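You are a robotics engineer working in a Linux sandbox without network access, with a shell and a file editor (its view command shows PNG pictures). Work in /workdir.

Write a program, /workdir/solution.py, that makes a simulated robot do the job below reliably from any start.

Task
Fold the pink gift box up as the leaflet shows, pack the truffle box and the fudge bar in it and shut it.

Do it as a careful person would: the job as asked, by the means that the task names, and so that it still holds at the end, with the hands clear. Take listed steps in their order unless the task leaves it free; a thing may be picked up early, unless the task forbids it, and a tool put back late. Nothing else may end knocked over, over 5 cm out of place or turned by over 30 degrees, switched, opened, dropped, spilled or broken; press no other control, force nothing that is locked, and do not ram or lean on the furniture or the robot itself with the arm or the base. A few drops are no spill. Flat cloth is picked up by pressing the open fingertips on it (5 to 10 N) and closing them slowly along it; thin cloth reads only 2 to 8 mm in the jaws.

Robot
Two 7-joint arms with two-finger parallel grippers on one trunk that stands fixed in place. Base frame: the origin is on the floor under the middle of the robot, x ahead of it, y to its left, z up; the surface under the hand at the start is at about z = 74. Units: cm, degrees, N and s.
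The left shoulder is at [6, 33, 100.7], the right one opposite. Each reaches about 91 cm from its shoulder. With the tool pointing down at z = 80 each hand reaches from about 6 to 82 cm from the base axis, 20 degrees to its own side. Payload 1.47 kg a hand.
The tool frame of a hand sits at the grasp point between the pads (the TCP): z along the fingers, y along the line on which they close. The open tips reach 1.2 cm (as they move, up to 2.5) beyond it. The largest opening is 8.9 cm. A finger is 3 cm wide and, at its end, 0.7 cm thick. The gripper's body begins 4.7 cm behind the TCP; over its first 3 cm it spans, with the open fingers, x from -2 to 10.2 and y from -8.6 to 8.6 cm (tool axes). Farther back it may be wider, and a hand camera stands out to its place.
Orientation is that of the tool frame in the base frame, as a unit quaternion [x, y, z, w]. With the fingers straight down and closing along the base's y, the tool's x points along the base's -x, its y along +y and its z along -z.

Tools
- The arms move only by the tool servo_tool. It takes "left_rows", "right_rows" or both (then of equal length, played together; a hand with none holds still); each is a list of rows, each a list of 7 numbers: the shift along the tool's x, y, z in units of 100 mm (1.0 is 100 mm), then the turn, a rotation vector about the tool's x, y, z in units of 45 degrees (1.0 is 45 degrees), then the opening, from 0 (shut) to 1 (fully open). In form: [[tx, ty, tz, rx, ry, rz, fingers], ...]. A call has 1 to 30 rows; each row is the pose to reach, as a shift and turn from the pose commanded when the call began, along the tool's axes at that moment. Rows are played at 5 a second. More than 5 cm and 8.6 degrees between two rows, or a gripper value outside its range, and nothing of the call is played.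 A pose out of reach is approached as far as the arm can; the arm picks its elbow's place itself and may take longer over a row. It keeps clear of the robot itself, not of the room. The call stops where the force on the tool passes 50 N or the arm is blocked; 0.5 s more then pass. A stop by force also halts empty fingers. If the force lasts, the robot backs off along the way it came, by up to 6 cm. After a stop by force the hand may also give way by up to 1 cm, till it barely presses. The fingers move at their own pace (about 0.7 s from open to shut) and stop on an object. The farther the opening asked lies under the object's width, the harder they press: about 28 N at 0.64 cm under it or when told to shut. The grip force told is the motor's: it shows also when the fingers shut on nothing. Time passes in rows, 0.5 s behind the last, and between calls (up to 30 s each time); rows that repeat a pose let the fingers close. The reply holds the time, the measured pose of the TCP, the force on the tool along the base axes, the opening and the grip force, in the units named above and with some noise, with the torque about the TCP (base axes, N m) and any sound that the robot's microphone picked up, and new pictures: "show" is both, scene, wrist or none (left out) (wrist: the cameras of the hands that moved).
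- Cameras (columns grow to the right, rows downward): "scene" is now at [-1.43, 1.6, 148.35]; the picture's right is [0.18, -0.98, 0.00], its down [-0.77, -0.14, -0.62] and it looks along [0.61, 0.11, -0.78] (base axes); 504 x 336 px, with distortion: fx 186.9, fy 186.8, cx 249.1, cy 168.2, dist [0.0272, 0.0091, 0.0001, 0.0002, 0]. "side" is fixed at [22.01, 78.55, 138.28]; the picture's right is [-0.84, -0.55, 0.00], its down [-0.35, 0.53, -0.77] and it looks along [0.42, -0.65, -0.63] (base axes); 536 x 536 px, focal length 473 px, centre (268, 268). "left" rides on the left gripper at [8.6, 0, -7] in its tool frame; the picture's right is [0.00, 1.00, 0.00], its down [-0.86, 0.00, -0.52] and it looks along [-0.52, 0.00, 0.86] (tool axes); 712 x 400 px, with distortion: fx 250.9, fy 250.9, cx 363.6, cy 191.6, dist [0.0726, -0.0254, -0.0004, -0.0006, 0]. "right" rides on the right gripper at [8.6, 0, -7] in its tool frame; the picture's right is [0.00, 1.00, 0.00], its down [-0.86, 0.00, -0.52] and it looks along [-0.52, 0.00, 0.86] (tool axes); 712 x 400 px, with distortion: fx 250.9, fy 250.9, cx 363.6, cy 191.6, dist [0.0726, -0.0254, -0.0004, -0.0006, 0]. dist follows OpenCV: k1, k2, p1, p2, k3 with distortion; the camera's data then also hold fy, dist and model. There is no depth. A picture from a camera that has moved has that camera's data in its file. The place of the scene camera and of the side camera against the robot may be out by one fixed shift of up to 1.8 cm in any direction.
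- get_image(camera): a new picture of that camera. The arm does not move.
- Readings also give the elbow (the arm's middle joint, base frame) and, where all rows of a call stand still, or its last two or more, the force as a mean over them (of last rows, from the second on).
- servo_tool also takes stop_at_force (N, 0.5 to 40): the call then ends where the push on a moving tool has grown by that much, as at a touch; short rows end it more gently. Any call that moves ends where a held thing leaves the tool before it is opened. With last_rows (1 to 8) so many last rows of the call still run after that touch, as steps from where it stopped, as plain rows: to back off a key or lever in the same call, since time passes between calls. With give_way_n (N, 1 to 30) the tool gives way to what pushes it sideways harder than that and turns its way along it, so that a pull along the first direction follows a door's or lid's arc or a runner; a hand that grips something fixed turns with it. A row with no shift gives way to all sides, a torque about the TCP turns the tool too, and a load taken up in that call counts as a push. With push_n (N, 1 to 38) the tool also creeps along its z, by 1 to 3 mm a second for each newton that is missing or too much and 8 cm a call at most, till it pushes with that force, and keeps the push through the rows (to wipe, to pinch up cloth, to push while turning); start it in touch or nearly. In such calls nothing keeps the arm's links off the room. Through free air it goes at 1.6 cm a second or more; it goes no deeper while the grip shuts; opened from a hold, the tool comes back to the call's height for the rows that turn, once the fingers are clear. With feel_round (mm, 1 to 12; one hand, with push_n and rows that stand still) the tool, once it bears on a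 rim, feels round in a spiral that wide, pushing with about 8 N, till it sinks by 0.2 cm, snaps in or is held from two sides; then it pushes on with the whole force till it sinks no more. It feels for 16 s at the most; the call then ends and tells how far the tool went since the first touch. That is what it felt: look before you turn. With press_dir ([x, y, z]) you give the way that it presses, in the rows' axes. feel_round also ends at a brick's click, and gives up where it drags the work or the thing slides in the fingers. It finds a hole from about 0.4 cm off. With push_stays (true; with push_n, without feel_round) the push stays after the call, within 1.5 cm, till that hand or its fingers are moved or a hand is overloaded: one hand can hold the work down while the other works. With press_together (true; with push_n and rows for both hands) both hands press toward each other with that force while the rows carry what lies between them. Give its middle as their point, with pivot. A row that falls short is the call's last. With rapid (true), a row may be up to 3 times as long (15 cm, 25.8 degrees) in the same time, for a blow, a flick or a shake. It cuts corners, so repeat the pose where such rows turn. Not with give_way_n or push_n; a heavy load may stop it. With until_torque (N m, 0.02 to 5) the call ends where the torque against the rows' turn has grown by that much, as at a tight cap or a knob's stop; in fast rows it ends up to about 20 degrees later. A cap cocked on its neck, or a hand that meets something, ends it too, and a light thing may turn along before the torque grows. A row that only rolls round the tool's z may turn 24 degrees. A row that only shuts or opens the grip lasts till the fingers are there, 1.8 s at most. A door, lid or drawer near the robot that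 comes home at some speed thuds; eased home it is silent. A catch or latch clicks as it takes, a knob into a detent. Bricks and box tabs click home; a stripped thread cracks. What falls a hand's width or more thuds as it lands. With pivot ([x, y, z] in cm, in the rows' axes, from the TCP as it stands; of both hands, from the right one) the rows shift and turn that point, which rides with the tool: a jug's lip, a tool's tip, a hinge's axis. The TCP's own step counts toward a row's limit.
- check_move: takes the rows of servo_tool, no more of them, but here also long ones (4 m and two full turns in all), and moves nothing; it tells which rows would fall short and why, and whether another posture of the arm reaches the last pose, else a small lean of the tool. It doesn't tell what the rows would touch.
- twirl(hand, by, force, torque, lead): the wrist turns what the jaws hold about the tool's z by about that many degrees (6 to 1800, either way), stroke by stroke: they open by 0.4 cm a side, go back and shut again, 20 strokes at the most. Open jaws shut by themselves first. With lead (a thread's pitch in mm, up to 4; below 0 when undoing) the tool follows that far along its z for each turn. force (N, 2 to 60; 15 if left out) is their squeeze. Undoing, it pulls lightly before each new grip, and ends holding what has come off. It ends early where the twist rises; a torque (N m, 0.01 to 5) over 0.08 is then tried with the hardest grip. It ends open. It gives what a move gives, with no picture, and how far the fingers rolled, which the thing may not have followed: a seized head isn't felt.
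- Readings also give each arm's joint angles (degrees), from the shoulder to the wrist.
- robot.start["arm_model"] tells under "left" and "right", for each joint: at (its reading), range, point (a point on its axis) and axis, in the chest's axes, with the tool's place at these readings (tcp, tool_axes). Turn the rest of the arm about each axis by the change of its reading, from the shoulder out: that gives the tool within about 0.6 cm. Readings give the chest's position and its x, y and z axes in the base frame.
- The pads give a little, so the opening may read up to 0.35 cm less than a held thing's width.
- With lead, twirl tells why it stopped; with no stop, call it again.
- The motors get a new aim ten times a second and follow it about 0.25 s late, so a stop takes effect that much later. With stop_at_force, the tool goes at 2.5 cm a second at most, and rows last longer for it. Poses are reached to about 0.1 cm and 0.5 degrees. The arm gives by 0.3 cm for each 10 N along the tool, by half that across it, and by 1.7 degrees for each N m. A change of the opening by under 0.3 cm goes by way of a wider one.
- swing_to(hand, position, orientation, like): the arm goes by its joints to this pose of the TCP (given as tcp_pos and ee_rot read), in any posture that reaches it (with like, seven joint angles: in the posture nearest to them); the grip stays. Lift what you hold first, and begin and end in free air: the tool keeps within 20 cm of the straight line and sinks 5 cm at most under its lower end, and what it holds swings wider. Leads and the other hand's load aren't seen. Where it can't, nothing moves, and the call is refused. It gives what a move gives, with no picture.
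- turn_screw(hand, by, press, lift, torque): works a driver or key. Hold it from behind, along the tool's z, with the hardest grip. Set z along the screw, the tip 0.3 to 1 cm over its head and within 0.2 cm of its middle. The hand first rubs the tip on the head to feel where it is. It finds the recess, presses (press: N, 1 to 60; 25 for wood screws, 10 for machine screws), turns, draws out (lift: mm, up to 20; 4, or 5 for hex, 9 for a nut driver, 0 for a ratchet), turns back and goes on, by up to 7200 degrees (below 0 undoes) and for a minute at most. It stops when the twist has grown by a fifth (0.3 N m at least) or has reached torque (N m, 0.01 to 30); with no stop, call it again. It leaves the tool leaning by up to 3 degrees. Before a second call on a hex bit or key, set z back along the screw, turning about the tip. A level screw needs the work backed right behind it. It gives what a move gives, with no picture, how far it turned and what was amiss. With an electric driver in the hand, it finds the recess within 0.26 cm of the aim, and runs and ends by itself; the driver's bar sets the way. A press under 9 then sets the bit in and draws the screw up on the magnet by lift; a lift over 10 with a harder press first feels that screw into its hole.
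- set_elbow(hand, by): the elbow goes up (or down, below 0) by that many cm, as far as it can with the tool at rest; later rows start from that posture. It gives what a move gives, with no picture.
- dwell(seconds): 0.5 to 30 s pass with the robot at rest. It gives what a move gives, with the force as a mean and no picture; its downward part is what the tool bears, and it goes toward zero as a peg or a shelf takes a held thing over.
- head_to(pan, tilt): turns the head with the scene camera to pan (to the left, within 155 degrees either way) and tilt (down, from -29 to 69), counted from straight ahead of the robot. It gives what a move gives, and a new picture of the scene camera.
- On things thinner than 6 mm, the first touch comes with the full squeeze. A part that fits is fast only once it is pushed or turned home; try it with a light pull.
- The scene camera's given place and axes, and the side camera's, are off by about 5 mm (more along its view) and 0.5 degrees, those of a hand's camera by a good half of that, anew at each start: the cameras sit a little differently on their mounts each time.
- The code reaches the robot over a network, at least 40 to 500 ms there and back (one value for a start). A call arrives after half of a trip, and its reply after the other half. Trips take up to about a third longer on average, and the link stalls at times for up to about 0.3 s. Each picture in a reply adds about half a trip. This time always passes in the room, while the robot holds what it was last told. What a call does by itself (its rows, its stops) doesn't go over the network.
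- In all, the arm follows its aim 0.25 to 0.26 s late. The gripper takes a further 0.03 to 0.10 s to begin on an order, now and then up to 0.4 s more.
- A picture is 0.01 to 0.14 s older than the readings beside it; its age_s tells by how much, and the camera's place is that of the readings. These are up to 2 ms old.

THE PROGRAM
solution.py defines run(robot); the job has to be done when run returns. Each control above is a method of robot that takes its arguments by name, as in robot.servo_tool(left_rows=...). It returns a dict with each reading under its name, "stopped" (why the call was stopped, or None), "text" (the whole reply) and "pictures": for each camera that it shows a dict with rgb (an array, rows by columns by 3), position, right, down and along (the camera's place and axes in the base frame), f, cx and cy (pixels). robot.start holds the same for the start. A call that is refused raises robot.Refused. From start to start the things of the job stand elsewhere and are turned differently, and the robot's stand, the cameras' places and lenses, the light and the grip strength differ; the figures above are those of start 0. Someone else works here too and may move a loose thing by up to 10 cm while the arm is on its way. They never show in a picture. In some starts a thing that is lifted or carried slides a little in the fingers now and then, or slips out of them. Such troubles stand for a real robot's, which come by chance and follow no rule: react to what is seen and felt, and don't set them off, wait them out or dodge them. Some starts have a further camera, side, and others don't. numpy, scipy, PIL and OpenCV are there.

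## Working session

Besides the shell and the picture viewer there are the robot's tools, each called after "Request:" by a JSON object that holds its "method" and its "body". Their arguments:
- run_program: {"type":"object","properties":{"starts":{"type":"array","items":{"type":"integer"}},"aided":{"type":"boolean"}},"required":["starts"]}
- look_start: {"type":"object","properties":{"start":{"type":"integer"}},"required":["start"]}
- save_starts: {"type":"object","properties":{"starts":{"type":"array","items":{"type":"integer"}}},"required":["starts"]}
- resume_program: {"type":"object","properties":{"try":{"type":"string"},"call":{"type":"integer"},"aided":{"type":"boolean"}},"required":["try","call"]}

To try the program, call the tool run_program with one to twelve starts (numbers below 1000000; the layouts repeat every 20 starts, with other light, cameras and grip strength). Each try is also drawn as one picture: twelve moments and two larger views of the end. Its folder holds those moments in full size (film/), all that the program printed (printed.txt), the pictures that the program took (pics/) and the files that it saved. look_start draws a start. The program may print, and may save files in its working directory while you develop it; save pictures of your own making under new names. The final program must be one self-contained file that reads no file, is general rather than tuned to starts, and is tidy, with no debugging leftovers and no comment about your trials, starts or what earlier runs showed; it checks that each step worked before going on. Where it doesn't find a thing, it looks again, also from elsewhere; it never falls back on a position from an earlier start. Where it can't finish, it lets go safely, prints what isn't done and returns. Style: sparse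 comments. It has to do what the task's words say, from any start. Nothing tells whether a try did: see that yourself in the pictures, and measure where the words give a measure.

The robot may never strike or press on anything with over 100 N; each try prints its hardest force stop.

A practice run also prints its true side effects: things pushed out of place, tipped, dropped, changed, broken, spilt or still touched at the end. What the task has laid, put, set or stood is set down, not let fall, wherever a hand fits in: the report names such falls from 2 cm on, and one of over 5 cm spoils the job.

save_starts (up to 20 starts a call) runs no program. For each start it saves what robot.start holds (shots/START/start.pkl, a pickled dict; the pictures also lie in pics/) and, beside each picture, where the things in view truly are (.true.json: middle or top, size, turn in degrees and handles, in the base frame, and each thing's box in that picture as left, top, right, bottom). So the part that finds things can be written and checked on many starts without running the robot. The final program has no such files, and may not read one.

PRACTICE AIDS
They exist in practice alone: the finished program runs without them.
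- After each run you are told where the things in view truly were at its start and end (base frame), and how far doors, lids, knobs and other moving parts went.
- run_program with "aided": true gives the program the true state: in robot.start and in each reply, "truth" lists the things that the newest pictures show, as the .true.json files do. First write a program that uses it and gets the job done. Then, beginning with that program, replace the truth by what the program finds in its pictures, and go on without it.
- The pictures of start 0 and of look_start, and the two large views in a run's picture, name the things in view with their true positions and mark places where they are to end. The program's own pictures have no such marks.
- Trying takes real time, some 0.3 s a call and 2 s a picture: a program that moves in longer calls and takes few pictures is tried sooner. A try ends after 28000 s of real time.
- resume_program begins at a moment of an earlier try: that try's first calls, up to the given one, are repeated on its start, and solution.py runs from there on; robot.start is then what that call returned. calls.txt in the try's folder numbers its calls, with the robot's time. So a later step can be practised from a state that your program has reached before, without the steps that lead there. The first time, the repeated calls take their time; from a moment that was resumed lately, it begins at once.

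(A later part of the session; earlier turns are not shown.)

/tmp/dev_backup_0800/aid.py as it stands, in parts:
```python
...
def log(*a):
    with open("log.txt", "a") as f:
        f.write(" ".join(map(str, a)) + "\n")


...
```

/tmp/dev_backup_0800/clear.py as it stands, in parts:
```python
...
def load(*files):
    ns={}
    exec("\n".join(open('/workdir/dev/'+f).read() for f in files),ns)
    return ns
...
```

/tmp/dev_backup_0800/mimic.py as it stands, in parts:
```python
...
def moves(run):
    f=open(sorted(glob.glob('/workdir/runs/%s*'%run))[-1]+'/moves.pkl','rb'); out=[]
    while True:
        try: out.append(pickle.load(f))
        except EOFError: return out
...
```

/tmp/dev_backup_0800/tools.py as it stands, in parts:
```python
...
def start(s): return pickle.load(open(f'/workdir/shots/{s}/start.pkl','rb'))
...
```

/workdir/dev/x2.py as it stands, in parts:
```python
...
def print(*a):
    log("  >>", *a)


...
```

View /workdir/runs/064_start28/film.png

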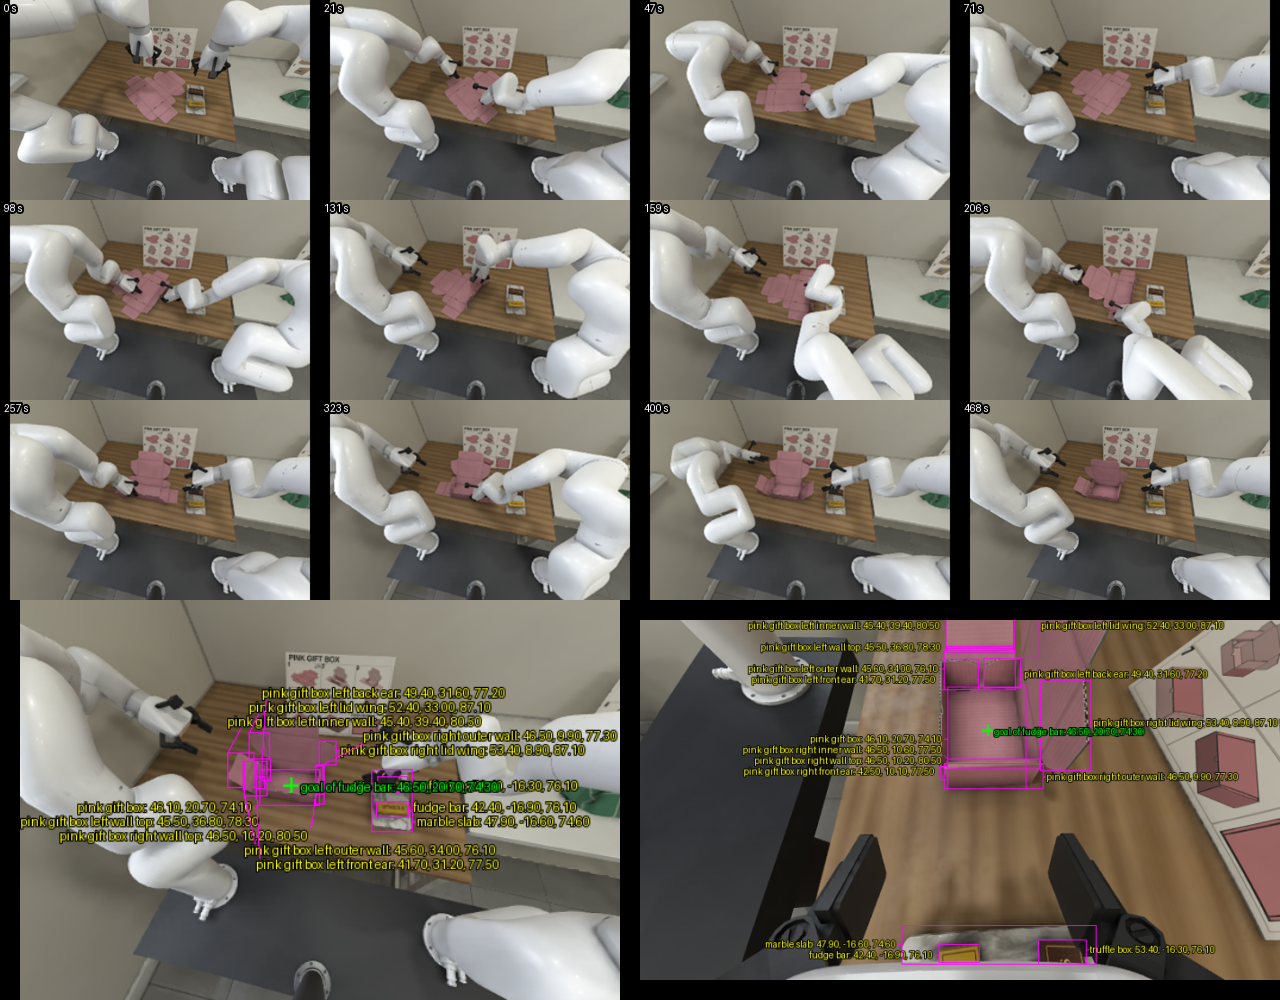

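```bash
cd /workdir/dev; for d in 064_start21 064_start25 064_start30; do W=170 ./lf $d | sed -n '/^#5/,$p' | grep -E "^#|latch|click|[RL][ti][-+]" | sed -E 's/[0-9]+\/[0-9]+ w[0-9]+\?? //; s/\| err [-0-9. ]+//'; grep -E "latch<" /workdir/runs/$d/trace.txt | sed -E "s/servo play<latch<latch<roll_side//; s/, '[-0-9 ]+'//g" | cut -c1-130; done 2>&1 | head -150
```

```text
#5 rolling the right wall in @205 t=423 (50,14,-88)
   ! [231] heard: click, click
  latch True [2.22, 2.17, 2.07, 1.89, 1.82, 1.64, 1.43, 0.95, 0.95, 1.01, 1.37, 3.48]
#6 rolling the left wall in @238 t=493 (49,14,-89)
  roll_side [250 t=515] Lo=88 Lt=9 Li=8 Rt-4
   ! [263] heard: click, click
  latch True [2.2, 1.94, 1.8, 1.71, 1.55, 0.97, 0.97, 0.97, 1.44, 3.44]
#7 packing the truffle box @270 t=554 (49,14,-88)
  pack [272 t=554] back=90 Rt-4
  pack [290 t=592]  Rt-4
#8 packing the fudge bar @294 t=602 (49,14,-88)
  pack [296 t=602]  Rt-4
  pack [315 t=638]  Rt-4
#9 shutting the lid @319 t=646 (49,14,-88)
  approach [322 t=649]  Rt-4
  bring [329 t=664] front=88 Rt-4
  fold_wings [347 t=705] lid=24 Lw=89 Rw=98 moved [-0.2, 0.5] -0.1 Lw+9 Rt-4 Rw+18
  backed [350 t=712] front=78 Lw+9 Rt-4 Rw+20
  bend_tuck [363 t=748] lid=50 Rw=93 tuck=45 Lt-12 Li+12 Rt-13 Ri+12 Rw+5
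  backed [366 t=757]  Lt-12 Li+12 Rt-13 Ri+12 Rw+5
  shut_lid [380 t=794] front=88 back=90 lid=85 Lt-12 Li+12 Rt-12 Ri+12 Rw+4
222 457.2  [('l', 0, 0.29, [-0.57, 1.32, 5.44]), ('r', 6, 2.22, [1.52, 2.49, 7.87])]
223 459.3  [('l', 0, 0.29, [-0.6, 1.21, 5.02]), ('r', 6, 2.17, [0.23, 1.07, 11.15])]
224 461.2  [('l', 0, 0.29, [-0.63, 0.98, 4.95]), ('r', 6, 2.07, [-0.54, 1.04, 13.35])]
225 463.9  [('l', 0, 0.29, [-0.55, 1.23, 5.15]), ('r', 6, 1.89, [0.22, -1.63, 1.53])]
226 466.0  [('l', 0, 0.29, [-0.64, 1.23, 5.12]), ('r', 6, 1.82, [-0.1, -2.71, 2.91])]
227 469.2  [('l', 0, 0.29, [-0.31, 0.94, 4.92]), ('r', 6, 1.64, [-0.23, -1.15, 0.67])]
228 471.6  [('l', 0, 0.29, [-0.25, 0.72, 4.05]), ('r', 6, 1.43, [-2.41, -4.58, 20.81])]
229 474.5  [('l', 0, 0.29, [-0.23, 1.41, 5.12]), ('r', 6, 0.95, [-0.39, -2.35, 0.41])]
230 475.8  [('l', 0, 0.29, [-0.22, 1.66, 5.12]), ('r', 3, 0.95, [-0.06, -2.61, 0.14])]
231 477.9  [('l', 0, 0.29, [0.01, 2.22, 4.6]), ('r', 7, 1.01, [2.18, -2.28, 29.4])]
232 480.7  [('l', 0, 0.29, [-0.4, 1.82, 5.41]), ('r', 3, 1.37, [0.04, 0.19, 0.44])]
233 482.2  [('l', 0, 0.29, [-1.7, -0.7, 4.6]), ('r', 3, 3.48, [0.1, -0.8, -0.1])]
256 526.5  [('l', 6, 2.2, [-0.98, -1.56, 4.01]), ('r', 0, 0.33, [0.83, 0.97, 0.68])]
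257 527.8  [('l', 3, 1.94, [0.7, 0.85, 4.25]), ('r', 3, 0.33, [-1.0, -0.03, 0.05])]
258 529.9  [('l', 6, 1.8, [-1.45, 0.56, 10.15]), ('r', 0, 0.33, [-0.76, 0.4, 0.09])]
259 532.0  [('l', 6, 1.71, [-2.17, 1.3, 13.63]), ('r', 0, 0.33, [-0.39, 0.46, 0.04])]
260 534.8  [('l', 6, 1.55, [0.55, 1.61, 0.6]), ('r', 0, 0.33, [-0.55, -1.44, 0.16])]
261 537.4  [('l', 6, 0.97, [0.23, 3.09, 1.22]), ('r', 0, 0.33, [-0.36, -2.7, 0.29])]
262 538.7  [('l', 3, 0.97, [-0.04, 4.45, 2.48]), ('r', 0, 0.33, [-0.47, -3.82, 0.39])]
263 540.4  [('l', 5, 0.97, [1.46, 4.92, 20.43]), ('r', 0, 0.33, [0.17, -3.54, -0.03])]
264 541.9  [('l', 3, 1.44, [0.74, 3.48, 4.24]), ('r', 0, 0.33, [-0.1, -3.07, 0.45])]
265 543.4  [('l', 3, 3.44, [-0.1, 1.0, 0.3]), ('r', 0, 0.27, [0.4, -1.3, 0.7])]
#5 rolling the right wall in @222 t=488 (48,25,-90)
   ! [247] heard: click, click
  latch True [2.32, 2.07, 2.0, 1.94, 1.71, 0.98, 0.98, 0.98, 1.37, 3.46]
#6 rolling the left wall in @254 t=560 (47,25,-91)
   ! [274] heard: click, click
  latch True [2.23, 1.83, 0.91, 0.91, 0.95, 1.42, 3.43]
#7 packing the truffle box @281 t=618 (47,25,-90)
#8 packing the fudge bar @315 t=695 (51,13,-75)
#9 shutting the lid @338 t=744 (51,13,-75)
240 528.4  [('l', 0, 0.3, [0.0, -1.01, 3.28]), ('r', 6, 2.32, [0.63, 4.07, 4.38])]
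241 529.9  [('l', 3, 0.3, [-0.7, -0.49, 2.78]), ('r', 3, 2.07, [1.08, 1.86, 5.73])]
242 532.1  [('l', 0, 0.3, [-0.45, -0.52, 3.01]), ('r', 6, 2.0, [-0.32, 0.56, 9.06])]
243 534.4  [('l', 0, 0.3, [-0.33, -0.57, 2.97]), ('r', 6, 1.94, [-1.46, -0.14, 11.12])]
244 537.6  [('l', 0, 0.3, [-0.24, 0.31, 3.57]), ('r', 6, 1.71, [0.03, -0.87, 0.6])]
245 539.7  [('l', 0, 0.28, [0.2, 0.46, 3.49]), ('r', 6, 0.98, [0.62, -1.49, 14.41])]
246 541.6  [('l', 0, 0.33, [-0.04, 1.05, 3.96]), ('r', 3, 0.98, [0.19, -0.6, 0.04])]
247 543.7  [('l', 0, 0.26, [0.26, 0.89, 3.75]), ('r', 6, 0.98, [2.51, 1.63, 22.79])]
248 545.8  [('l', 0, 0.31, [-0.27, 0.8, 4.08]), ('r', 3, 1.37, [0.38, -0.65, 1.24])]
249 547.3  [('l', 0, 0.31, [0.1, -0.7, 2.6]), ('r', 3, 3.46, [0.3, -0.8, -0.2])]
270 594.8  [('l', 6, 2.23, [-0.47, -2.41, 3.19]), ('r', 0, 0.34, [1.31, -0.34, 3.86])]
271 596.9  [('l', 3, 1.83, [0.0, 1.76, 3.49]), ('r', 3, 0.34, [0.0, -1.8, 3.13])]
272 599.7  [('l', 6, 0.91, [0.83, 4.15, 5.56]), ('r', 0, 0.34, [0.08, -2.64, 4.18])]
273 601.2  [('l', 3, 0.91, [0.45, 6.36, 4.39]), ('r', 0, 0.34, [-0.64, -3.85, 4.61])]
274 603.1  [('l', 5, 0.95, [1.56, 7.41, 17.2]), ('r', 0, 0.34, [-0.42, -3.46, 4.61])]
275 604.8  [('l', 3, 1.42, [1.11, 5.11, 4.76]), ('r', 0, 0.34, [-0.63, -3.8, 5.13])]
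276 606.2  [('l', 3, 3.43, [-0.3, 0.6, 0.0]), ('r', 0, 0.28, [-0.1, -1.5, 3.7])]
#5 rolling the right wall in @192 t=396 (48,18,-90)
   ! [215] heard: click, click
  latch True [2.08, 1.99, 1.93, 1.63, 1.28, 0.94, 0.94, 0.94, 1.42, 3.47]
#6 rolling the left wall in @222 t=459 (48,18,-91)
  roll_side [234 t=481] back=89 Lo=90 Rt-4
   ! [242] heard: click, click
  latch True [2.26, 1.81, 0.91, 0.91, 0.96, 1.34, 3.48]
#7 packing the truffle box @249 t=513 (47,18,-91)
  pack [251 t=513] back=88 moved [-0.1, -0.3] 0.5 Rt-4
  approach [256 t=521]  Rt-4
  bring [264 t=537] front=87 moved [-0.4, 0.1] -0.2 Rt-4
  pack [278 t=567]  Rt-4
#8 packing the fudge bar @282 t=576 (51,13,-75)
  pack [284 t=576]  Rt-4
  pack [303 t=616]  Rt-4
#9 shutting the lid @307 t=625 (51,13,-75)
  approach [313 t=634]  Rt-4
  fold_wings [325 t=667] lid=23 Lw=89 Rw=98 Lw+9 Rt-4 Rw+19
  backed [328 t=675]  Lw+10 Rt-4 Rw+20
  bend_tuck [341 t=714] lid=51 Rw=95 tuck=43 moved [0.3, -0.0] 0.3 Lt-12 Li+12 Rt-12 Ri+12 Rw+7
  backed [344 t=722] front=80 Lt-12 Li+12 Rt-12 Ri+12 Rw+6
  shut_lid [358 t=759] front=88 lid=94 Lt-12 Li+12 Rt-12 Ri+12 Rw+5
208 429.5  [('l', 0, 0.33, [-0.51, 1.06, 5.39]), ('r', 6, 2.08, [0.7, 1.66, 6.83])]
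209 431.6  [('l', 0, 0.33, [-0.61, 1.04, 5.02]), ('r', 6, 1.99, [-1.23, -0.67, 11.19])]
210 433.8  [('l', 0, 0.33, [-0.3, 1.04, 4.94]), ('r', 6, 1.93, [-1.65, -0.26, 13.01])]
211 436.9  [('l', 0, 0.33, [-0.31, 0.91, 5.12]), ('r', 6, 1.63, [-0.06, -2.22, 1.16])]
212 439.1  [('l', 0, 0.33, [-0.2, 1.52, 5.73]), ('r', 6, 1.28, [-0.05, -3.34, 1.02])]
213 441.2  [('l', 0, 0.33, [-0.14, 2.08, 5.51]), ('r', 6, 0.94, [-0.5, -3.63, 1.22])]
214 442.6  [('l', 0, 0.33, [-0.21, 2.35, 5.56]), ('r', 3, 0.94, [-0.96, -4.18, 1.75])]
215 444.7  [('l', 0, 0.33, [-0.11, 2.5, 5.49]), ('r', 7, 0.94, [2.54, -0.12, 16.48])]
216 446.6  [('l', 0, 0.33, [-0.73, 1.56, 5.71]), ('r', 3, 1.42, [-0.05, -0.31, 0.3])]
217 448.1  [('l', 0, 0.33, [-0.1, 1.2, 6.0]), ('r', 3, 3.47, [0.3, -0.7, -1.0])]
238 490.8  [('l', 6, 2.26, [-0.26, -1.33, 2.98]), ('r', 0, 0.31, [0.48, -0.39, 3.74])]
239 492.2  [('l', 3, 1.81, [-0.21, -1.09, 3.91]), ('r', 3, 0.31, [-0.01, 0.29, 2.9])]
240 494.8  [('l', 6, 0.91, [-1.21, 1.15, 8.33]), ('r', 0, 0.31, [-0.09, 0.1, 3.17])]
241 496.5  [('l', 3, 0.91, [0.17, 0.83, 0.76]), ('r', 0, 0.31, [-0.59, -0.7, 3.38])]
242 498.3  [('l', 5, 0.96, [1.12, 5.2, 17.23]), ('r', 0, 0.31, [0.06, -0.14, 3.13])]
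243 500.2  [('l', 3, 1.34, [-0.23, -0.02, 0.02]), ('r', 0, 0.28, [-0.1, -0.69, 3.58])]
244 501.6  [('l', 3, 3.48, [0.3, 0.1, 0.1]), ('r', 0, 0.28, [0.5, -0.5, 3.5])]
```

```bash
cd /workdir/dev; cat > t34.py <<'E'
import pickle,glob,re,os,numpy as np
for d in sorted(glob.glob('/workdir/runs/0[56]*')):
    if not os.path.exists(d+'/moves.pkl') or not os.path.exists(d+'/log.txt'): continue
    L=[re.findall(r'[0-9.]+',l) for l in open(d+'/log.txt') if l.startswith('  latch')]
    if not L: continue
    F={'left':[],'right':[]}
    f=open(d+'/moves.pkl','rb')
    try:
        while 1:
            c,n,k,r=pickle.load(f)
            for h in F: F[h].append(r[h+'_finger_force'])
    except EOFError: pass
    print(d[-11:],{h:np.round(np.percentile(v,90),1) for h,v in F.items()},[sum(float(x)>1.15 for x in l[:-2]) for l in L])
E
python3 t34.py; ./lf 064_start25 | sed -n 1,22p; ./lf 064_start21 | sed -n 1,14p
```

```text
052_start13 {'left': np.float64(24.9), 'right': np.float64(25.3)} [1, 2]
062_start26 {'left': np.float64(25.2), 'right': np.float64(25.2)} [4, 2]
062_start29 {'left': np.float64(17.2), 'right': np.float64(17.4)} [5, 5]
063_start22 {'left': np.float64(20.0), 'right': np.float64(20.4)} [9, 5]
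063_start46 {'left': np.float64(20.1), 'right': np.float64(20.4)} [4, 4]
064_start21 {'left': np.float64(20.1), 'right': np.float64(20.4)} [7, 5]
064_start25 {'left': np.float64(23.0), 'right': np.float64(23.2)} [5, 2]
064_start28 {'left': np.float64(18.2), 'right': np.float64(18.3)} [9]
064_start30 {'left': np.float64(25.1), 'right': np.float64(25.3)} [5, 2]
== 064_start25
#1 folding the front wall up @13 t=19 (58,23,-92)
  drag 502/595 w2 [24 t=45]  moved [-0.8, 0.5] -2.5 | err -0.02 -0.10 0.1 
  drag 505/534 w3 [35 t=68]  moved [-0.1, 0.9] -3.8 | err -0.05 0.00 0.0 
  approach 221/264 w7 [43 t=84]  | err -0.03 -0.07 -0.2 
  scoop_front 130/167 w11 [50 t=95]  | err -0.01 -0.06 -0.2 
  raise_front 151/159 w6 [61 t=117]  moved [0.0, 0.5] 0.1 | err 0.05 -0.02 0.1 
  >> folding the front wall up: the front wall stayed flat
  attempt 862/886 w1 [69 t=131]  moved [-0.3, -0.0] -0.0 | err -0.10 -0.04 0.0 
  approach 219/265 w6 [73 t=140]  | err -0.04 -0.12 0.0 
  scoop_front 131/172 w7 [80 t=151]  | err -0.01 -0.16 0.1 
  raise_front 104/105 w7 [91 t=173] front=31 moved [0.0, 0.5] -0.2 | err 0.08 -0.04 0.0 
  raise_front 520/541 w3 [100 t=196] front=82 Lfe=-31 Rfe=-30 | err -0.12 -0.04 -0.0 
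#2 folding the back wall up @100 t=196 (58,15,-4)
  approach 416/449 w4 [103 t=206]  | err -0.09 -0.03 0.0 
  bring 524/555 w1 [112 t=225]  | err -0.16 -0.04 -0.0 
  approach 430/461 w3 [115 t=230]  | err -0.13 -0.05 0.1 
  raise_back 90/111 w6 [130 t=265] back=19 | err 0.03 0.17 0.4 
  raise_back 424/447 w6 [138 t=290] Rfe=-28 back=65 moved [-0.2, -0.3] -0.6 | err -0.14 -0.06 -0.1 
#3 folding the ears in @138 t=290 (61,14,-1)
  approach 341/403 w5 [141 t=297]  | err -0.07 -0.11 -0.1 
  bring 477/521 w5 [151 t=321] front=83 back=58 | err 0.04 -0.09 -0.1 
== 064_start21
#1 folding the front wall up @13 t=14 (49,18,-156)
  drag 41/545 w346? 661/746 w5 [25 t=38]  moved [-5.5, 7.4] -20.2 | err 0.05 -0.08 0.2 
   ! [30] stopped in row 30 (left hand): the force on the tool passed its limit at 50 N (the readings are from after the stop)
  drag 107/590 w57? 599/748 w4 [35 t=57]  moved [-0.9, 5.1] -10.6 | err 0.02 -0.05 0.1 
  drag 510/579 w2 [46 t=81]  moved [0.7, 4.0] -1.1 | err -0.05 0.06 0.3 
  approach 224/270 w6 [52 t=92]  | err -0.02 -0.04 0.2 
  scoop_front 117/162 w6 [59 t=102]  | err -0.14 -0.04 0.2 
  raise_front 72/81 w5 [70 t=122] front=33 moved [0.1, 0.4] -0.4 | err 0.06 -0.02 0.1 
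  raise_front 531/549 w3 [79 t=145] front=82 Lfe=-28 Rfe=-28 | err -0.11 0.09 0.2 
#2 folding the back wall up @79 t=145 (53,19,-18)
  approach 399/428 w2 [82 t=152]  | err -0.11 0.08 0.2 
  bring 513/539 w2 [92 t=173]  | err -0.11 0.15 0.2 
  approach 409/447 w3 [97 t=182]  | err -0.11 0.13 0.3 
```

```bash
cd /workdir/dev; sed -n 14,34p /workdir/runs/064_start21/trace.txt | sed -E 's/servo play<//' | cut -c1-220; echo; sed -n '51,60p;81,90p' /workdir/runs/064_start25/trace.txt | sed -E "s/servo play<//; s/, '[-0-9 ]+'//g" | cut -c1-200; cat grips.py
```

```text
14 20.9 drag<place_blank<raise_front [('l', 8, 0.0, [0.6, 0.1, 0.8], '-10 19 0 115 35 55 -119'), ('r', 8, 0.0, [-0.6, -0.2, -0.2], '36 6 14 140 44 11 -61')]
15 22.7 drag<place_blank<raise_front [('l', 5, 0.0, [0.1, -0.9, 0.8], '-10 28 2 116 39 46 -125'), ('r', 5, 0.0, [-0.1, -0.1, -0.7], '22 22 31 134 73 -2 -94')]
16 24.4 press<drag<place_blank<raise_front [('l', 5, 0.0, [1.54, -0.25, 4.21], '-10 28 2 117 39 45 -125'), ('r', 5, 0.0, [-0.15, 0.78, 1.53], '24 23 29 133 78 -2 -97')]
17 26.1 press<drag<place_blank<raise_front [('l', 5, 0.0, [1.71, -0.26, 4.66], '-10 28 2 117 39 45 -125'), ('r', 5, 0.0, [1.99, 1.72, 5.7], '23 23 31 133 80 -3 -100')]
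18 27.8 press<drag<place_blank<raise_front [('l', 5, 0.0, [0.29, -0.46, 6.53], '-10 28 2 117 39 45 -125'), ('r', 5, 0.0, [1.92, 0.39, 6.39], '23 23 31 133 80 -3 -100')]
19 29.5 press<drag<place_blank<raise_front [('l', 5, 0.0, [0.65, 0.31, 6.41], '-10 28 2 117 39 45 -125'), ('r', 5, 0.0, [0.79, 0.35, 7.15], '23 23 30 133 79 -2 -99')]
20 34.9 drag<place_blank<raise_front [('l', 23, 0.0, [-0.04, 0.41, 1.01], '-18 2 -1 155 44 40 -144'), ('r', 23, 0.0, [-4.13, -1.63, 11.6], '33 29 11 122 55 8 -79')]
21 36.5 drag<place_blank<raise_front [('l', 4, 0.0, [1.0, -0.2, -0.5], '-20 -11 -2 154 34 52 -133'), ('r', 4, 0.0, [-0.3, 0.1, -0.2], '39 20 3 123 44 15 -67')]
22 37.8 drag<place_blank<raise_front [('l', 3, 0.0, [-0.1, 0.5, -0.1], '-21 -22 -2 149 28 65 -124'), ('r', 3, 0.0, [-0.4, 0.2, 1.1], '42 11 -2 122 32 25 -54')]
23 37.8 get_i view<see<see<drag<place_blank<raise_front [('l', 0, 0, None), ('r', 0, 0, None)]
24 37.8 get_i view<see<see<drag<place_blank<raise_front [('l', 0, 0, None), ('r', 0, 0, None)]
25 37.8 get_i view<see<see<drag<place_blank<raise_front [('l', 0, 0, None), ('r', 0, 0, None)]
26 42.1 drag<place_blank<raise_front [('l', 6, 0.0, [-0.8, -0.2, 0.4], '-10 27 5 103 32 56 -111'), ('r', 6, 0.0, [-0.3, -0.3, -0.2], '55 16 -0 128 27 10 -36')]
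27 43.9 drag<place_blank<raise_front [('l', 5, 0.0, [-1.1, -0.2, 0.6], '-11 35 6 105 35 46 -117'), ('r', 5, 0.0, [-0.4, 0.1, -0.8], '43 29 14 126 36 -2 -46')]
28 45.7 press<drag<place_blank<raise_front [('l', 5, 0.0, [0.32, -0.52, 5.11], '-11 35 7 105 35 46 -118'), ('r', 5, 0.0, [0.72, 0.79, 5.01], '42 29 15 127 36 -4 -47')]
29 47.4 press<drag<place_blank<raise_front [('l', 5, 0.0, [-0.09, 0.85, 7.19], '-11 35 6 105 35 46 -117'), ('r', 5, 0.0, [0.24, 0.66, 6.22], '42 29 15 127 36 -4 -47')]
30 54.3 drag<place_blank<raise_front [('l', 30, 0.0, [-1.1, 0.2, 1.9], '-8 -6 19 165 67 32 -136'), ('r', 30, 0.0, [0.1, -0.6, 1.3], '25 38 14 109 27 11 -55')]
31 55.8 drag<place_blank<raise_front [('l', 4, 0.0, [0.1, -0.2, 0.7], '-11 -24 17 165 52 45 -120'), ('r', 4, 0.0, [0.3, 0.2, -1.1], '27 30 11 109 25 18 -50')]
32 57.1 drag<place_blank<raise_front [('l', 3, 0.0, [0.4, 0.7, -0.2], '-14 -36 15 160 42 62 -110'), ('r', 3, 0.0, [-0.1, -0.1, 0.2], '28 22 8 106 21 29 -44')]
33 57.1 get_i view<see<see<drag<place_blank<raise_front [('l', 0, 0, None), ('r', 0, 0, None)]
34 57.1 get_i view<see<see<drag<place_blank<raise_front [('l', 0, 0, None), ('r', 0, 0, None)]

51 97.8 scoop_front<raise_front [('l', 0, 0.0, [1.6, -1.1, 16.5]), ('r', 3, 4.56, [-0.3, 0.1, -0.2])]
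52 103.7 scoop_front<raise_front [('l', 0, 0.0, [-0.58, 2.65, 17.89]), ('r', 25, 4.56, [-0.13, -0.04, -0.18])]
53 105.7 scoop_front<raise_front [('l', 0, 0.0, [0.1, 2.6, 17.1]), ('r', 5, 4.56, [-0.4, -0.2, -0.6])]
54 107.3 holding_down<__exit__<scoop_front<raise_ [('l', 4, 0.0, [0.1, 0.0, 0.4]), ('r', 0, 4.56, [-0.1, 0.7, -0.6])]
55 109.2 holding_down<__enter__<raise_front [('l', 5, 0.0, [0.6, -0.7, 0.0]), ('r', 0, 4.56, [0.0, -0.2, -0.2])]
56 111.1 press<holding_down<__enter__<raise_front [('l', 5, 0.0, [1.73, -0.28, 5.22]), ('r', 0, 4.56, [-0.23, -0.03, 0.01])]
57 113.0 press<holding_down<__enter__<raise_front [('l', 5, 0.0, [2.57, -0.04, 10.85]), ('r', 0, 4.56, [-0.05, -0.15, 0.09])]
58 114.9 press<holding_down<__enter__<raise_front [('l', 5, 0.0, [2.12, -1.39, 13.23]), ('r', 0, 4.56, [0.09, 0.05, -0.01])]
59 116.7 press<holding_down<__enter__<raise_front [('l', 5, 0.0, [1.33, -1.15, 15.57]), ('r', 0, 4.56, [-0.13, -0.22, 0.2])]
60 116.7 get_i view<see<see<raise_front [('l', 0, 0, None), ('r', 0, 0, None)]
81 153.9 scoop_front<raise_front [('l', 0, 0.02, [4.1, -1.5, 16.4]), ('r', 3, 4.45, [0.6, -0.5, -0.2])]
82 159.8 scoop_front<raise_front [('l', 0, 0.02, [-0.38, 2.9, 18.03]), ('r', 25, 4.47, [-0.03, -5.09, -0.46])]
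83 161.8 scoop_front<raise_front [('l', 0, 0.02, [-0.1, 3.1, 18.0]), ('r', 5, 4.43, [-0.4, -0.4, -0.6])]
84 163.6 holding_down<__exit__<scoop_front<raise_ [('l', 4, 0.02, [-0.1, -0.4, 0.0]), ('r', 0, 4.43, [-0.4, 0.4, -0.1])]
85 165.5 holding_down<__enter__<raise_front [('l', 5, 0.02, [-0.6, -0.2, 1.0]), ('r', 0, 4.43, [-0.6, -1.2, 0.7])]
86 167.4 press<holding_down<__enter__<raise_front [('l', 5, 0.02, [2.6, -0.06, 5.21]), ('r', 0, 4.43, [-0.08, -0.22, -0.28])]
87 169.3 press<holding_down<__enter__<raise_front [('l', 5, 0.02, [2.45, -1.07, 9.32]), ('r', 0, 4.43, [0.03, -0.12, 0.28])]
88 171.2 press<holding_down<__enter__<raise_front [('l', 5, 0.02, [2.85, -1.0, 13.35]), ('r', 0, 4.43, [0.0, 0.01, -0.06])]
89 173.1 press<holding_down<__enter__<raise_front [('l', 5, 0.02, [0.18, -0.48, 16.94]), ('r', 0, 4.43, [-0.23, 0.08, 0.15])]
90 173.1 get_i view<see<see<raise_front [('l', 0, 0, None), ('r', 0, 0, None)]


def astride(box, name, side, u, lean, w=0.0):
    """Fingers on both sides of an upright panel, leaning along it toward one side."""
    crease, end = box.crease(name, (u, PANELS[name][1][1])), np.array([SIGN[side], 0, 0])
    up, (cos, sin) = crease.along(box[name]), (np.cos(np.radians(lean)), np.sin(np.radians(lean)))
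    return finger_at(crease.at(box[name], 3.4 if name == "front" else 9.0), frame(-up * cos - end * sin, x=up * sin - end * cos)).but(w=w)


class Grip:
    """One hand's hold on the front wall or the lid."""

    def __init__(self, hand, name, u, lean, side=None):
        self.hand, self.name, self.u, self.lean, self.side = hand, name, u, lean, side or hand

    def pose(self, box, w=0.0):
        return astride(box, self.name, self.side, self.u, self.lean, w)

    def take(self, job, **angles):
        q = job.approach(lambda box: {self.hand: self.pose(box, 4.0 if self.name == "front" else 7.0)}, 7.5, 2)[self.hand]
        job.move(self.hand, [q.back(7.5), q, q] + [q.but(w=0)] * 3, cm=2.5)
        if not 0.1 < job.arms.width(self.hand) < 0.8:
            raise Stop(f"the {self.hand} hand missed the card")
        self.set(job, **angles)

    def set(self, job, **angles):
        """Bring the held panels to these angles and bear on them a little."""
        way = [job.box.folded(**{k: job.box[k] * (1 - s) + a * s for k, a in angles.items()}) for s in (0.25, 0.5, 0.75, 1, 1, 1)]
        job.move(self.hand, [self.pose(b).moved(-0.12 * UP) for b in way], cm=1.5, deg=4)
        job.box = way[-1]

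    def leave(self, job):
        job.move(self.hand, [job.here(self.hand).but(w=4.5)] * 3)
        job.park(self.hand, 8, 3)


FRONT_GRIP = {hand: Grip(hand, "front", 5 * SIGN[hand], 35) for hand in HANDS}
LID_GRIP = Grip("left", "lid", -8.8, 84)
CARRY_GRIPS = [Grip(hand, "front", u, lean) for hand, u, lean in product(HANDS, (4, -4), (0, 20))]


def plan_carry(job, goal, grips):
    """The grip and the way, clear of other things, that bring the box farthest toward its goal."""
    box, table, best = job.box.folded(front=88), job.table, (np.inf,)
    rim, base, held = outline(box), flat(PANELS["base"][3]), [grip.pose(box) for grip in grips]
    hovering = [job.box.pose(grip.pose(job.box).back(9)) for grip in grips]
    for dx, dy in product((0, -5), (0, 4, 8, 12, 17)):
        way = [Box(*(box.o + s * (goal.o - box.o) + np.array([dx, dy, 0]) * np.sin(np.pi * s)), box.yaw + s * wrapped(goal.yaw - box.yaw), box.angles)
               for s in np.linspace(0, 1, 13)]
        room, foot = table.room(np.array([b.at(rim) for b in way])), np.array([b.at(base)[:, 0].min() for b in way])
        lack = 5 * np.maximum(0, min(2.5, room[0], room[-1]) - room) + 2 * np.maximum(0, min(table.edge, foot[0]) - foot)
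        for grip, q, first in zip(grips, held, hovering):
            strain = [table.strain(grip.hand, r.p[None], r.R[:, 2])[0] for r in (first, *(b.pose(q) for b in way[1:]))]
            worst = np.maximum.accumulate(lack + strain) + 0.03 * np.hypot(dx, dy) + 0.2 * (grip.u < 0) + 0.5 * (grip.hand == "left")
            best = min(best, *((worst[n] + (12 - n) / 2 + np.linalg.norm(way[n].o - goal.o) / 4, grip, way[:n + 1]) for n in (12, 9, 6, 4)), key=lambda c: c[0])
    return best[1:]


def bring(job, stage, slack=1.0):
    """Slide the box by its front wall to a good place for the next work."""
    for _ in range(3):
        goal, worse = job.table.best_place(stage, job.box)
        if worse < slack:
            return
        rest, grip = job.box["front"], plan_carry(job, goal, CARRY_GRIPS)[0]
        grip.take(job, front=88)
        way, q = plan_carry(job, goal, [grip])[1], job.here(grip.hand)
        if job.arms.go({grip.hand: [b.pose(q.moved(0.25 * UP)) for b in way] + [way[-1].pose(q)] * 2}, cm=2, deg=4):
            job.box = way[-1]
        grip.leave(job)
        job.box = job.box.folded(front=rest)
        job.park_both()
        job.see(reach=(12, 45))
    if job.table.best_place(stage, job.box)[1] > 8:
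        raise Stop("the box could not be slid to where the hands can work on it")
```

```bash
cd /workdir/dev; cat walls.py; grep -n "def scoop" -B22 -A22 geom.py motion.py table.py | cut -d- -f3- | cut -c1-190 | head -70
```

```text
SCOOP_OPEN = 4.5
BLANK = Box(0, 0, 0, 0)
RIM = flat(np.concatenate([np.linspace(a, b, 5) for *_, shape in PANELS.values() for a, b in zip(shape, np.roll(shape, 1, 0))]))
DRAG_PAIRS = [((-14, 0), (14, 0)), ((-13.5, 9.6), (13.5, -9.6)), ((-13.5, -9.6), (13.5, 9.6)), ((0, 28.5), (0, -9.5)),
              ((-12.3, 20.5), (13.5, -9.6)), ((12.3, 20.5), (-13.5, -9.6))]


def standing(u, v, R):
    """Closed fingers with their lowest edge on the flat card at (u, v)."""
    return finger_at([u, v, CARD], R, x=-PAD_HALF)


def ramp(crease, deg, length, pitch, depth, over=0.0, roll=0.0, yaw=0.0, finger=0, gap=SCOOP_OPEN):
    """The fingers' narrow side against a flap's free edge, reaching past it by depth."""
    R = leaning(crease.out, 0)
    y = R[:, 1]
    R = rot(np.cross(UP, crease.out), pitch) @ rot(np.cross(crease.out, y), yaw) @ rot(np.cross(y, UP), roll) @ R
    side = finger * (gap / 2 + PAD_THICK)
    edge = crease.at(deg, length - over) - crease.along(deg + 90) * CARD / 2
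    return finger_at(edge + side * y, R, gap, x=PAD_HALF, y=side, up=depth)


def scoop(crease, length, top, lift, over, more, gap):
    """One finger lifts the edge by friction, the other gets below it and takes it up like a ramp."""
    def deg(height):
        return np.degrees(np.arcsin(height / length))

    roll = np.degrees(np.arcsin(lift / (gap + 2 * PAD_THICK)))
    path = [ramp(crease, 0, length, -1.5, 0, o, -1.5, 4, 1, gap) for o in (-1.0, -0.3, 0, over / 2, over)]
    path += [ramp(crease, deg(s * lift), length, -1.5, 0, over + 0.6 * s * more, s * (roll + 1.5) - 1.5, 4, 1, gap) for s in (0.35, 0.7, 1)]
    path += [ramp(crease, deg(lift), length, 0, 0, over + 0.8 * more, roll, 0, 1, gap)]
    for s in (0, 0.2, 0.4, 0.6, 0.8, 1):
        path.append(ramp(crease, deg(lift + 2.2 * s), length, 35 * s, lift, over * (1 - 0.4 * s) + more * (1 - s), roll * (1 - s), -4, -1, gap))
    for a in steps(deg(lift + 2.2), 55, min(6.0, 100 / length))[1:]:
        s = (a - deg(lift + 2.2)) / (55 - deg(lift + 2.2))
        path.append(ramp(crease, a, length, 35, lift + 0.6 * s, 0.6 * over * (1 - s), 0, -4 * (1 - s), -1, gap))
    R = leaning(crease.out, 35)
    for a in steps(55, top, min(8.0, 140 / length))[1:]:
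        path.append(finger_at(crease.at(a, length - lift - 0.5) - crease.along(a + 90) * CARD / 2, R, gap, x=PAD_HALF))
    return path


def front_scoop(tries=0):
    crease = BLANK.crease("front")
    path = scoop(crease, WALL, 75, 1.1, 0.55 + 0.15 * tries, 0.4, SCOOP_OPEN)
    return path, [ramp(crease, a, WALL, 35, depth) for a, depth in ((55, 1.5), (42, 1.5), (32, 1.0), (32, -1.5))]


def front_path(now=33):
    """The front wall pushed far over, since it springs half way back; where its ears scrape on the side flaps, slowly and straight down."""
    crease = BLANK.crease("front")

    def over(a):
        point = crease.at(a, np.interp(a, [60, 100, 130, 150, 172], [5.0, 5.6, 5.35, 4.5, 4.05])) - crease.along(a + 90) * CARD / 2
        return finger_at(point, leaning([0, -1], np.interp(a, [60, 110], [35, 3])), SCOOP_OPEN, x=PAD_HALF)

    def under(a, gap=0.0):
        return ramp(crease, a, WALL, np.interp(a, [12, 28], [2, 35]), np.interp(a, [28, 40], [1, 1.3]), -gap)

    first = under(min(now - 3, 30), 0.5)
    path = [first.back(2.5), first, *map(under, steps(min(now, 33), 50, 7)), *map(over, np.r_[steps(60, 130), steps(134, 172, 4)])]
    return path, [*map(over, steps(160, 75, 15)), over(75).moved([0, -4, 3])]


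def back_path(now):
    """The lid lifted by its edge to make room, then pushed over from near the back wall. No finger slides across the tuck flap's crease."""
    crease, length = BLANK.crease("back", (-3.5, HALF_V)), TUCK_END - HALF_V

    def push(a, r, lean):
        return pushing(crease, a, r, leaning([0, 1], lean), SCOOP_OPEN)

    def over(a):
        return push(a, np.interp(a, [75, 125], [16.8, 10]), np.interp(a, [80, 130], [59, 30]))

    start = [ramp(crease, min(now - 8, 27), length, 35, depth) for depth in (-1, 1.6)]
    lift = [ramp(crease, a, length, 35, 2.2) for a in steps(min(now - 4, 31), 55, 5)] + [push(a, 22.4 + a / 250, 35) for a in steps(60, 102, 6)]
    lower = [push(a, 22.6, 35) for a in steps(94, 60, 9)] + [push(51, 22.6, 41), push(42, 22.6, 47), push(34, 22, 52), push(33, 19.5, 57)]
    return start + lift + lower + [over(a) for a in steps(33, 141, 6)], [*map(over, steps(130, 60, 10)), over(60).moved([0, 6, 0])]


BACK_HOLD = standing(2, HALF_V + 1.8, leaning([0, 1], 55))
FLAP_HOLD = standing(-21, 1, leaning([-0.3, -1], 35))
TIP_GRIP = Grip("right", "front", -4, 22, "left")


def tipped(deg):
    """The hand on the front wall, with the base tipped up about the back wall's crease."""
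    q, o, R = TIP_GRIP.pose(BLANK.folded(front=88 - 0.85 * deg)), BLANK.crease("back").o, rot([-1, 0, 0], deg)
    return Pose(o + R @ (q.p - o), R @ q.R, 0)


def back_stage():
    poses = [("right", tipped(0)), ("right", tipped(56)), ("right", FLAP_HOLD), ("left", BACK_HOLD), ("left", back_path(21)[0][0])]
    return Stage((51, 14, 0), (0, -10, -20), BLANK.folded(front=80), poses, [(-21, 1)])


def front_stage(job):
    later = job.table.best_place(back_stage(), job.box)[0]
    poses = [("right", front_scoop()[0][0]), ("right", front_path()[0][-1]), ("left", standing(-4.5, 4, leaning([0, 1], 45)))]
    return Stage((*later.o[:2], later.yaw), (0, -10, -20, -30), BLANK, poses, [(-12, -13), (-12, 13)])


def drag_lean(chain, hand, tips):
    """The hand leans to its own side, and toward the robot where its fingertips are far off."""
    far = np.linalg.norm((tips - chain.shoulder)[:, :2], axis=1).max()
    return leaning([-min(np.interp(far, [50, 64, 75], [0, 0.6, 2]), np.interp(tips[:, 0].min(), [32, 45, 55], [0, 0.6, 2])), -0.8 * SIGN[hand]], 28)


def plan_drag(job, goal):
    """The pair of panels and the way that bring the flat blank nearest to its goal in one stroke."""
    box, table, best = job.box, job.table, (np.inf, None, None)
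    need = wrapped(goal.yaw - box.yaw)
    need += np.clip(0.6 * need, -15, 15)
    for pair in DRAG_PAIRS + [p[::-1] for p in DRAG_PAIRS]:
        d = box.R @ flat(np.subtract(*pair), 0)
        line = np.degrees(np.arctan2(d[1], d[0]))
        if not 35 <= line <= 145:
            continue
        for share, dx, dy, bulge in product((1, 0.6), (0, -4, 3), (0, 6, 12), (0, 6, 12)):
            turn = share * np.clip(need, 33 - line, 147 - line)
            end, way = goal.at(MIDDLE) + [dx, dy, 0], []
            for k in np.linspace(0, 1, 13):
                centre = box.at(MIDDLE) * (1 - k) + end * k + np.array([dx / 2, bulge, 0]) * np.sin(np.pi * k)
                way.append(Box(*(centre - rot(UP, box.yaw + k * turn) @ MIDDLE), box.yaw + k * turn))
            room = table.room(np.array([b.at(RIM) for b in way]))
            cost = abs(need - turn) / 4 + np.hypot(dx, dy) / (1 + abs(need) / 60) + 0.1 * bulge + 10 * max(0, min(2.5, room[0]) - room.min())
            for hand, point in zip(HANDS, pair):
                tips = np.array([b.at(flat(point)) for b in way])
                along = drag_lean(job.arms.chain[hand], hand, tips)[:, 2]
                cost += 30 * max(0, table.edge + 3 - tips[:, 0].min()) + 2 * table.strain(hand, tips + 10 * UP, along).max()
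            best = min(best, (cost, pair, way), key=lambda c: c[0])
    return best[1:]


def drag(job, pair, way):
    arms = job.arms
    lean = {h: drag_lean(arms.chain[h], h, np.array([b.at(flat(p)) for b in way])) for h, p in zip(HANDS, pair)}

    def poses(box, z=0.0):
        return {h: finger_at(box.at(flat(p, CARD + z)), lean[h], x=-PAD_HALF) for h, p in zip(HANDS, pair)}

    above = poses(way[0], 8)
    if not arms.go(above, cm=4.8, deg=8.4) or any(arms.awkward(h, above[h], 60) for h in HANDS):
        for h in sorted(HANDS, key=lambda h: SIGN[h] * (above[h].p - arms.aim[h].p)[1]):
            arms.swing(h, above[h])
    arms.must({h: [poses(way[0], z)[h] for z in (1.5, 0.5, 0, 0)] for h in HANDS})
    job.press(HANDS, 7.0)
    sunk = {h: arms.aim[h].p - q.p for h, q in poses(way[0]).items()}
    arms.go({h: [poses(b)[h].moved(sunk[h]) for b in way + way[-1:] * 2] for h in HANDS}, cm=1.5)
    job.box = way[8]
    arms.must({h: [arms.aim[h].moved(z * UP - sunk[h]) for z in (0, 0.5, 6)] for h in HANDS})
    arms.go({h: [arms.aim[h].moved(8 * UP)] * 2 for h in HANDS})
    job.see(cameras=["left", "scene"], reach=(12, 45))


def place_blank(job):
    stage = front_stage(job)
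    for _ in range(9):
        goal, worse = job.table.best_place(stage, job.box)
        pair, way = plan_drag(job, goal) if worse > 1.5 else (None, None)
        if pair is None:
            break
        drag(job, pair, way)
    if worse > 8:
        raise Stop("the blank could not be slid to where the hands can work on it")


def scoop_front(job):
    path, back, hold = *front_scoop(job.tries), standing(0, 0.5, leaning(job.box.R[1], 40))
    job.prepare("right", path + back + sum(front_path(), []))
    job.approach(lambda box: {"left": hold, "right": path[0]})
    with job.holding_down("left", hold):
        job.see()
        job.move("right", [path[0].moved(UP)])
        job.move("right", path + path[-1:] * 3)
        job.move("right", back, cm=2)


def raise_front(job):
    if job.box["front"] < 17:
        place_blank(job)
        job.park_both()
        scoop_front(job)
    else:
        job.approach(lambda box: {"left": standing(-4.5, 4, leaning(box.R[1], 45)), "right": front_path(box["front"])[0][0]})
    with job.holding_down("left", standing(-4.5, 4, leaning(job.box.R[1], 45))):
        job.see({"front": 33})
        if job.box["front"] < 17:
            raise Stop("the front wall stayed flat")
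        path, back = front_path(job.box["front"])
        job.move("right", path + path[-1:] * 3)
        job.move("right", back)
    job.park_both()
    job.see({"front": 82, "left front ear": -32, "right front ear": -32})


def break_back(job):
    """Lifting the lid could bend the lid's own crease, so the base is tipped up against the back wall held down."""
    rest, off = job.box["front"], tipped(25).but(w=4.5)
    away, (path, back) = [off] * 3 + [off.moved([0, -1, 7])], back_path(21)
    job.prepare("right", [tipped(a) for a in (0, 56, 25)] + away + [FLAP_HOLD.back(6).moved(11 * UP), FLAP_HOLD])
    job.prepare("left", [BACK_HOLD, BACK_HOLD.moved(8 * UP), path[0].moved(7 * UP), *path, *back])
    TIP_GRIP.take(job, front=88)
    job.hover("left", BACK_HOLD)
    with job.holding_down("left", BACK_HOLD, 17):
        job.move("right", [tipped(a) for a in np.r_[steps(0, 56, 4), 56, 56, steps(56, 25, 6)]] + away)
    job.move("left", [BACK_HOLD.moved([0, 6, 8]), path[0].moved(7 * UP)])
    job.box = job.box.folded(front=rest - 4)
    # The lid's weight keeps the base tipped up until the hand comes down on it.
    job.hover("right", FLAP_HOLD, 6, 11)


def raise_back(job):
    bring(job, back_stage())
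    if job.box["back"] < 13:
        break_back(job)
    else:
        job.approach(lambda box: {"right": FLAP_HOLD, "left": back_path(box["back"])[0][0]}, 0, 7)
    with job.holding_down("right", FLAP_HOLD, 16):
        job.see({"back": 21})
        if job.box["back"] < 13:
            raise Stop("the back wall stayed flat")
        path, back = back_path(job.box["back"])
        job.move("left", path + path[-1:] * 3)
        job.move("left", back)
    job.park_both()
    job.box = job.box.folded(lid=0)
    job.see({"back": 66})
```

```bash
cd /workdir/dev; grep -n "def strain" -A16 table.py; python3 - <<'E'
import pickle,numpy as np,glob
def load(d):
    f=open(d+'/moves.pkl','rb'); o=[]
    try:
        while 1: o.append(pickle.load(f))
    except EOFError: return o
for c,n,k,r in load('/workdir/runs/064_start21'):
    if c in (19,20,21,29,30,31): print(c,r['left_tcp_pos'],r['left_ee_rot'],r['left_joint angles'],r['left_elbow'])
for d in sorted(glob.glob('/workdir/runs/06[2-4]*')):
    M=load(d); print(d[-11:],[(c,h[0],round(r[h+'_joint angles'][3])) for c,n,k,r in M for h in ('left','right') if r[h+'_joint angles'][3]>153 and h+'_rows' in k][:14])
m=pickle.load(open('/workdir/shots/7/start.pkl','rb'))['arm_model']['left']
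print([ (j['range']) for j in (m['joints'] if 'joints' in m else [])], m.keys())
E
```

```text
89:    def strain(self, hand, points, along):
90-        return self.chains[hand].strain(points, along) + rising(self.overreach(points, along))
91-
92-    def cost(self, stage, spots, yaw):
93-        def at(points):
94-            return spots[:, None] + np.asarray(points) @ rot(UP, yaw).T
95-
96-        rim = at(stage.rim)
97-        lack = 2 * np.maximum(0, 2.5 - self.room(rim)) + sum(rising(10 - np.linalg.norm(rim - p, axis=-1).min(1)) for p in stage.shunned)
98-        lack += 4 * np.maximum(0, self.edge + 2 - at(stage.footing)[..., 0].min(1))
99-        for hand, q in stage.poses:
100-            z = q.R[:, 2]
101-            fingers = at([q.p + 2 * z + s * (q.w / 2 + 1) * q.R[:, 1] for s in (-1, 1)])
102-            lack += rising(3.5 - self.room(fingers)) + np.maximum(0, 9 - self.room(at([q.p - 12 * z, q.p - 25 * z]))) / 2
103-            lack += self.strain(hand, at([q.p])[:, 0], rot(UP, yaw) @ z)
104-        return lack + 0.05 * np.linalg.norm(spots[:, :2] - stage.liked[:2], axis=1) + 0.04 * abs(wrapped(yaw - stage.liked[2]))
105-
19 [56.92, 31.91, 77.13] [0.706, -0.666, 0.177, 0.161] [-10.0, 27.7, 2.4, 116.6, 39.3, 44.9, -125.1] [23.85, 35.95, 123.84]
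20 [36.11, 36.04, 76.86] [0.706, -0.666, 0.175, 0.164] [-18.5, 1.5, -0.8, 155.0, 43.8, 40.4, -143.9] [11.51, 34.88, 129.81]
21 [36.43, 35.92, 83.4] [0.707, -0.665, 0.175, 0.167] [-19.6, -10.8, -1.7, 154.1, 34.3, 51.5, -132.9] [5.52, 33.03, 130.48]
29 [62.44, 29.72, 77.11] [0.71, -0.661, 0.18, 0.162] [-10.9, 35.3, 6.5, 104.7, 34.7, 46.1, -117.2] [26.76, 36.39, 121.47]
30 [33.11, 22.88, 76.85] [0.712, -0.66, 0.174, 0.163] [-8.4, -6.3, 18.9, 164.7, 66.6, 31.5, -136.2] [7.96, 31.83, 130.64]
31 [33.52, 22.82, 83.5] [0.713, -0.66, 0.175, 0.162] [-10.6, -23.6, 17.3, 165.3, 51.9, 45.2, -120.2] [-0.71, 30.29, 129.67]
062_start26 [(226, 'l', 154)]
062_start29 [(18, 'l', 156), (19, 'l', 156), (110, 'l', 160), (111, 'l', 161), (145, 'l', 159), (174, 'l', 154), (232, 'l', 156), (233, 'l', 156), (234, 'l', 156), (235, 'l', 156), (236, 'l', 156), (237, 'l', 156), (238, 'l', 155), (239, 'l', 155)]
063_start22 [(135, 'l', 153), (159, 'l', 153), (189, 'l', 154), (190, 'l', 156), (247, 'l', 154), (262, 'l', 156), (285, 'r', 157), (286, 'r', 157), (288, 'r', 154), (309, 'r', 166), (311, 'r', 165), (312, 'r', 165), (314, 'r', 166), (316, 'r', 167)]
063_start46 [(362, 'l', 164)]
064_start21 [(20, 'l', 155), (21, 'l', 154), (30, 'l', 165), (31, 'l', 165), (32, 'l', 160), (42, 'l', 161), (43, 'l', 162), (44, 'l', 157), (337, 'l', 166)]
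064_start25 [(179, 'l', 155), (276, 'l', 156), (346, 'l', 166)]
064_start28 [(20, 'l', 170), (21, 'l', 170), (22, 'l', 164), (32, 'l', 170), (33, 'l', 170), (34, 'l', 169), (35, 'l', 162), (131, 'l', 154), (155, 'l', 156), (182, 'l', 155), (183, 'l', 157)]
064_start30 [(124, 'l', 153), (150, 'l', 154), (178, 'l', 155), (232, 'l', 153), (244, 'l', 156), (315, 'l', 164)]
[] dict_keys(['at', 'range', 'point', 'axis', 'slides', 'tcp', 'tool_axes'])
```

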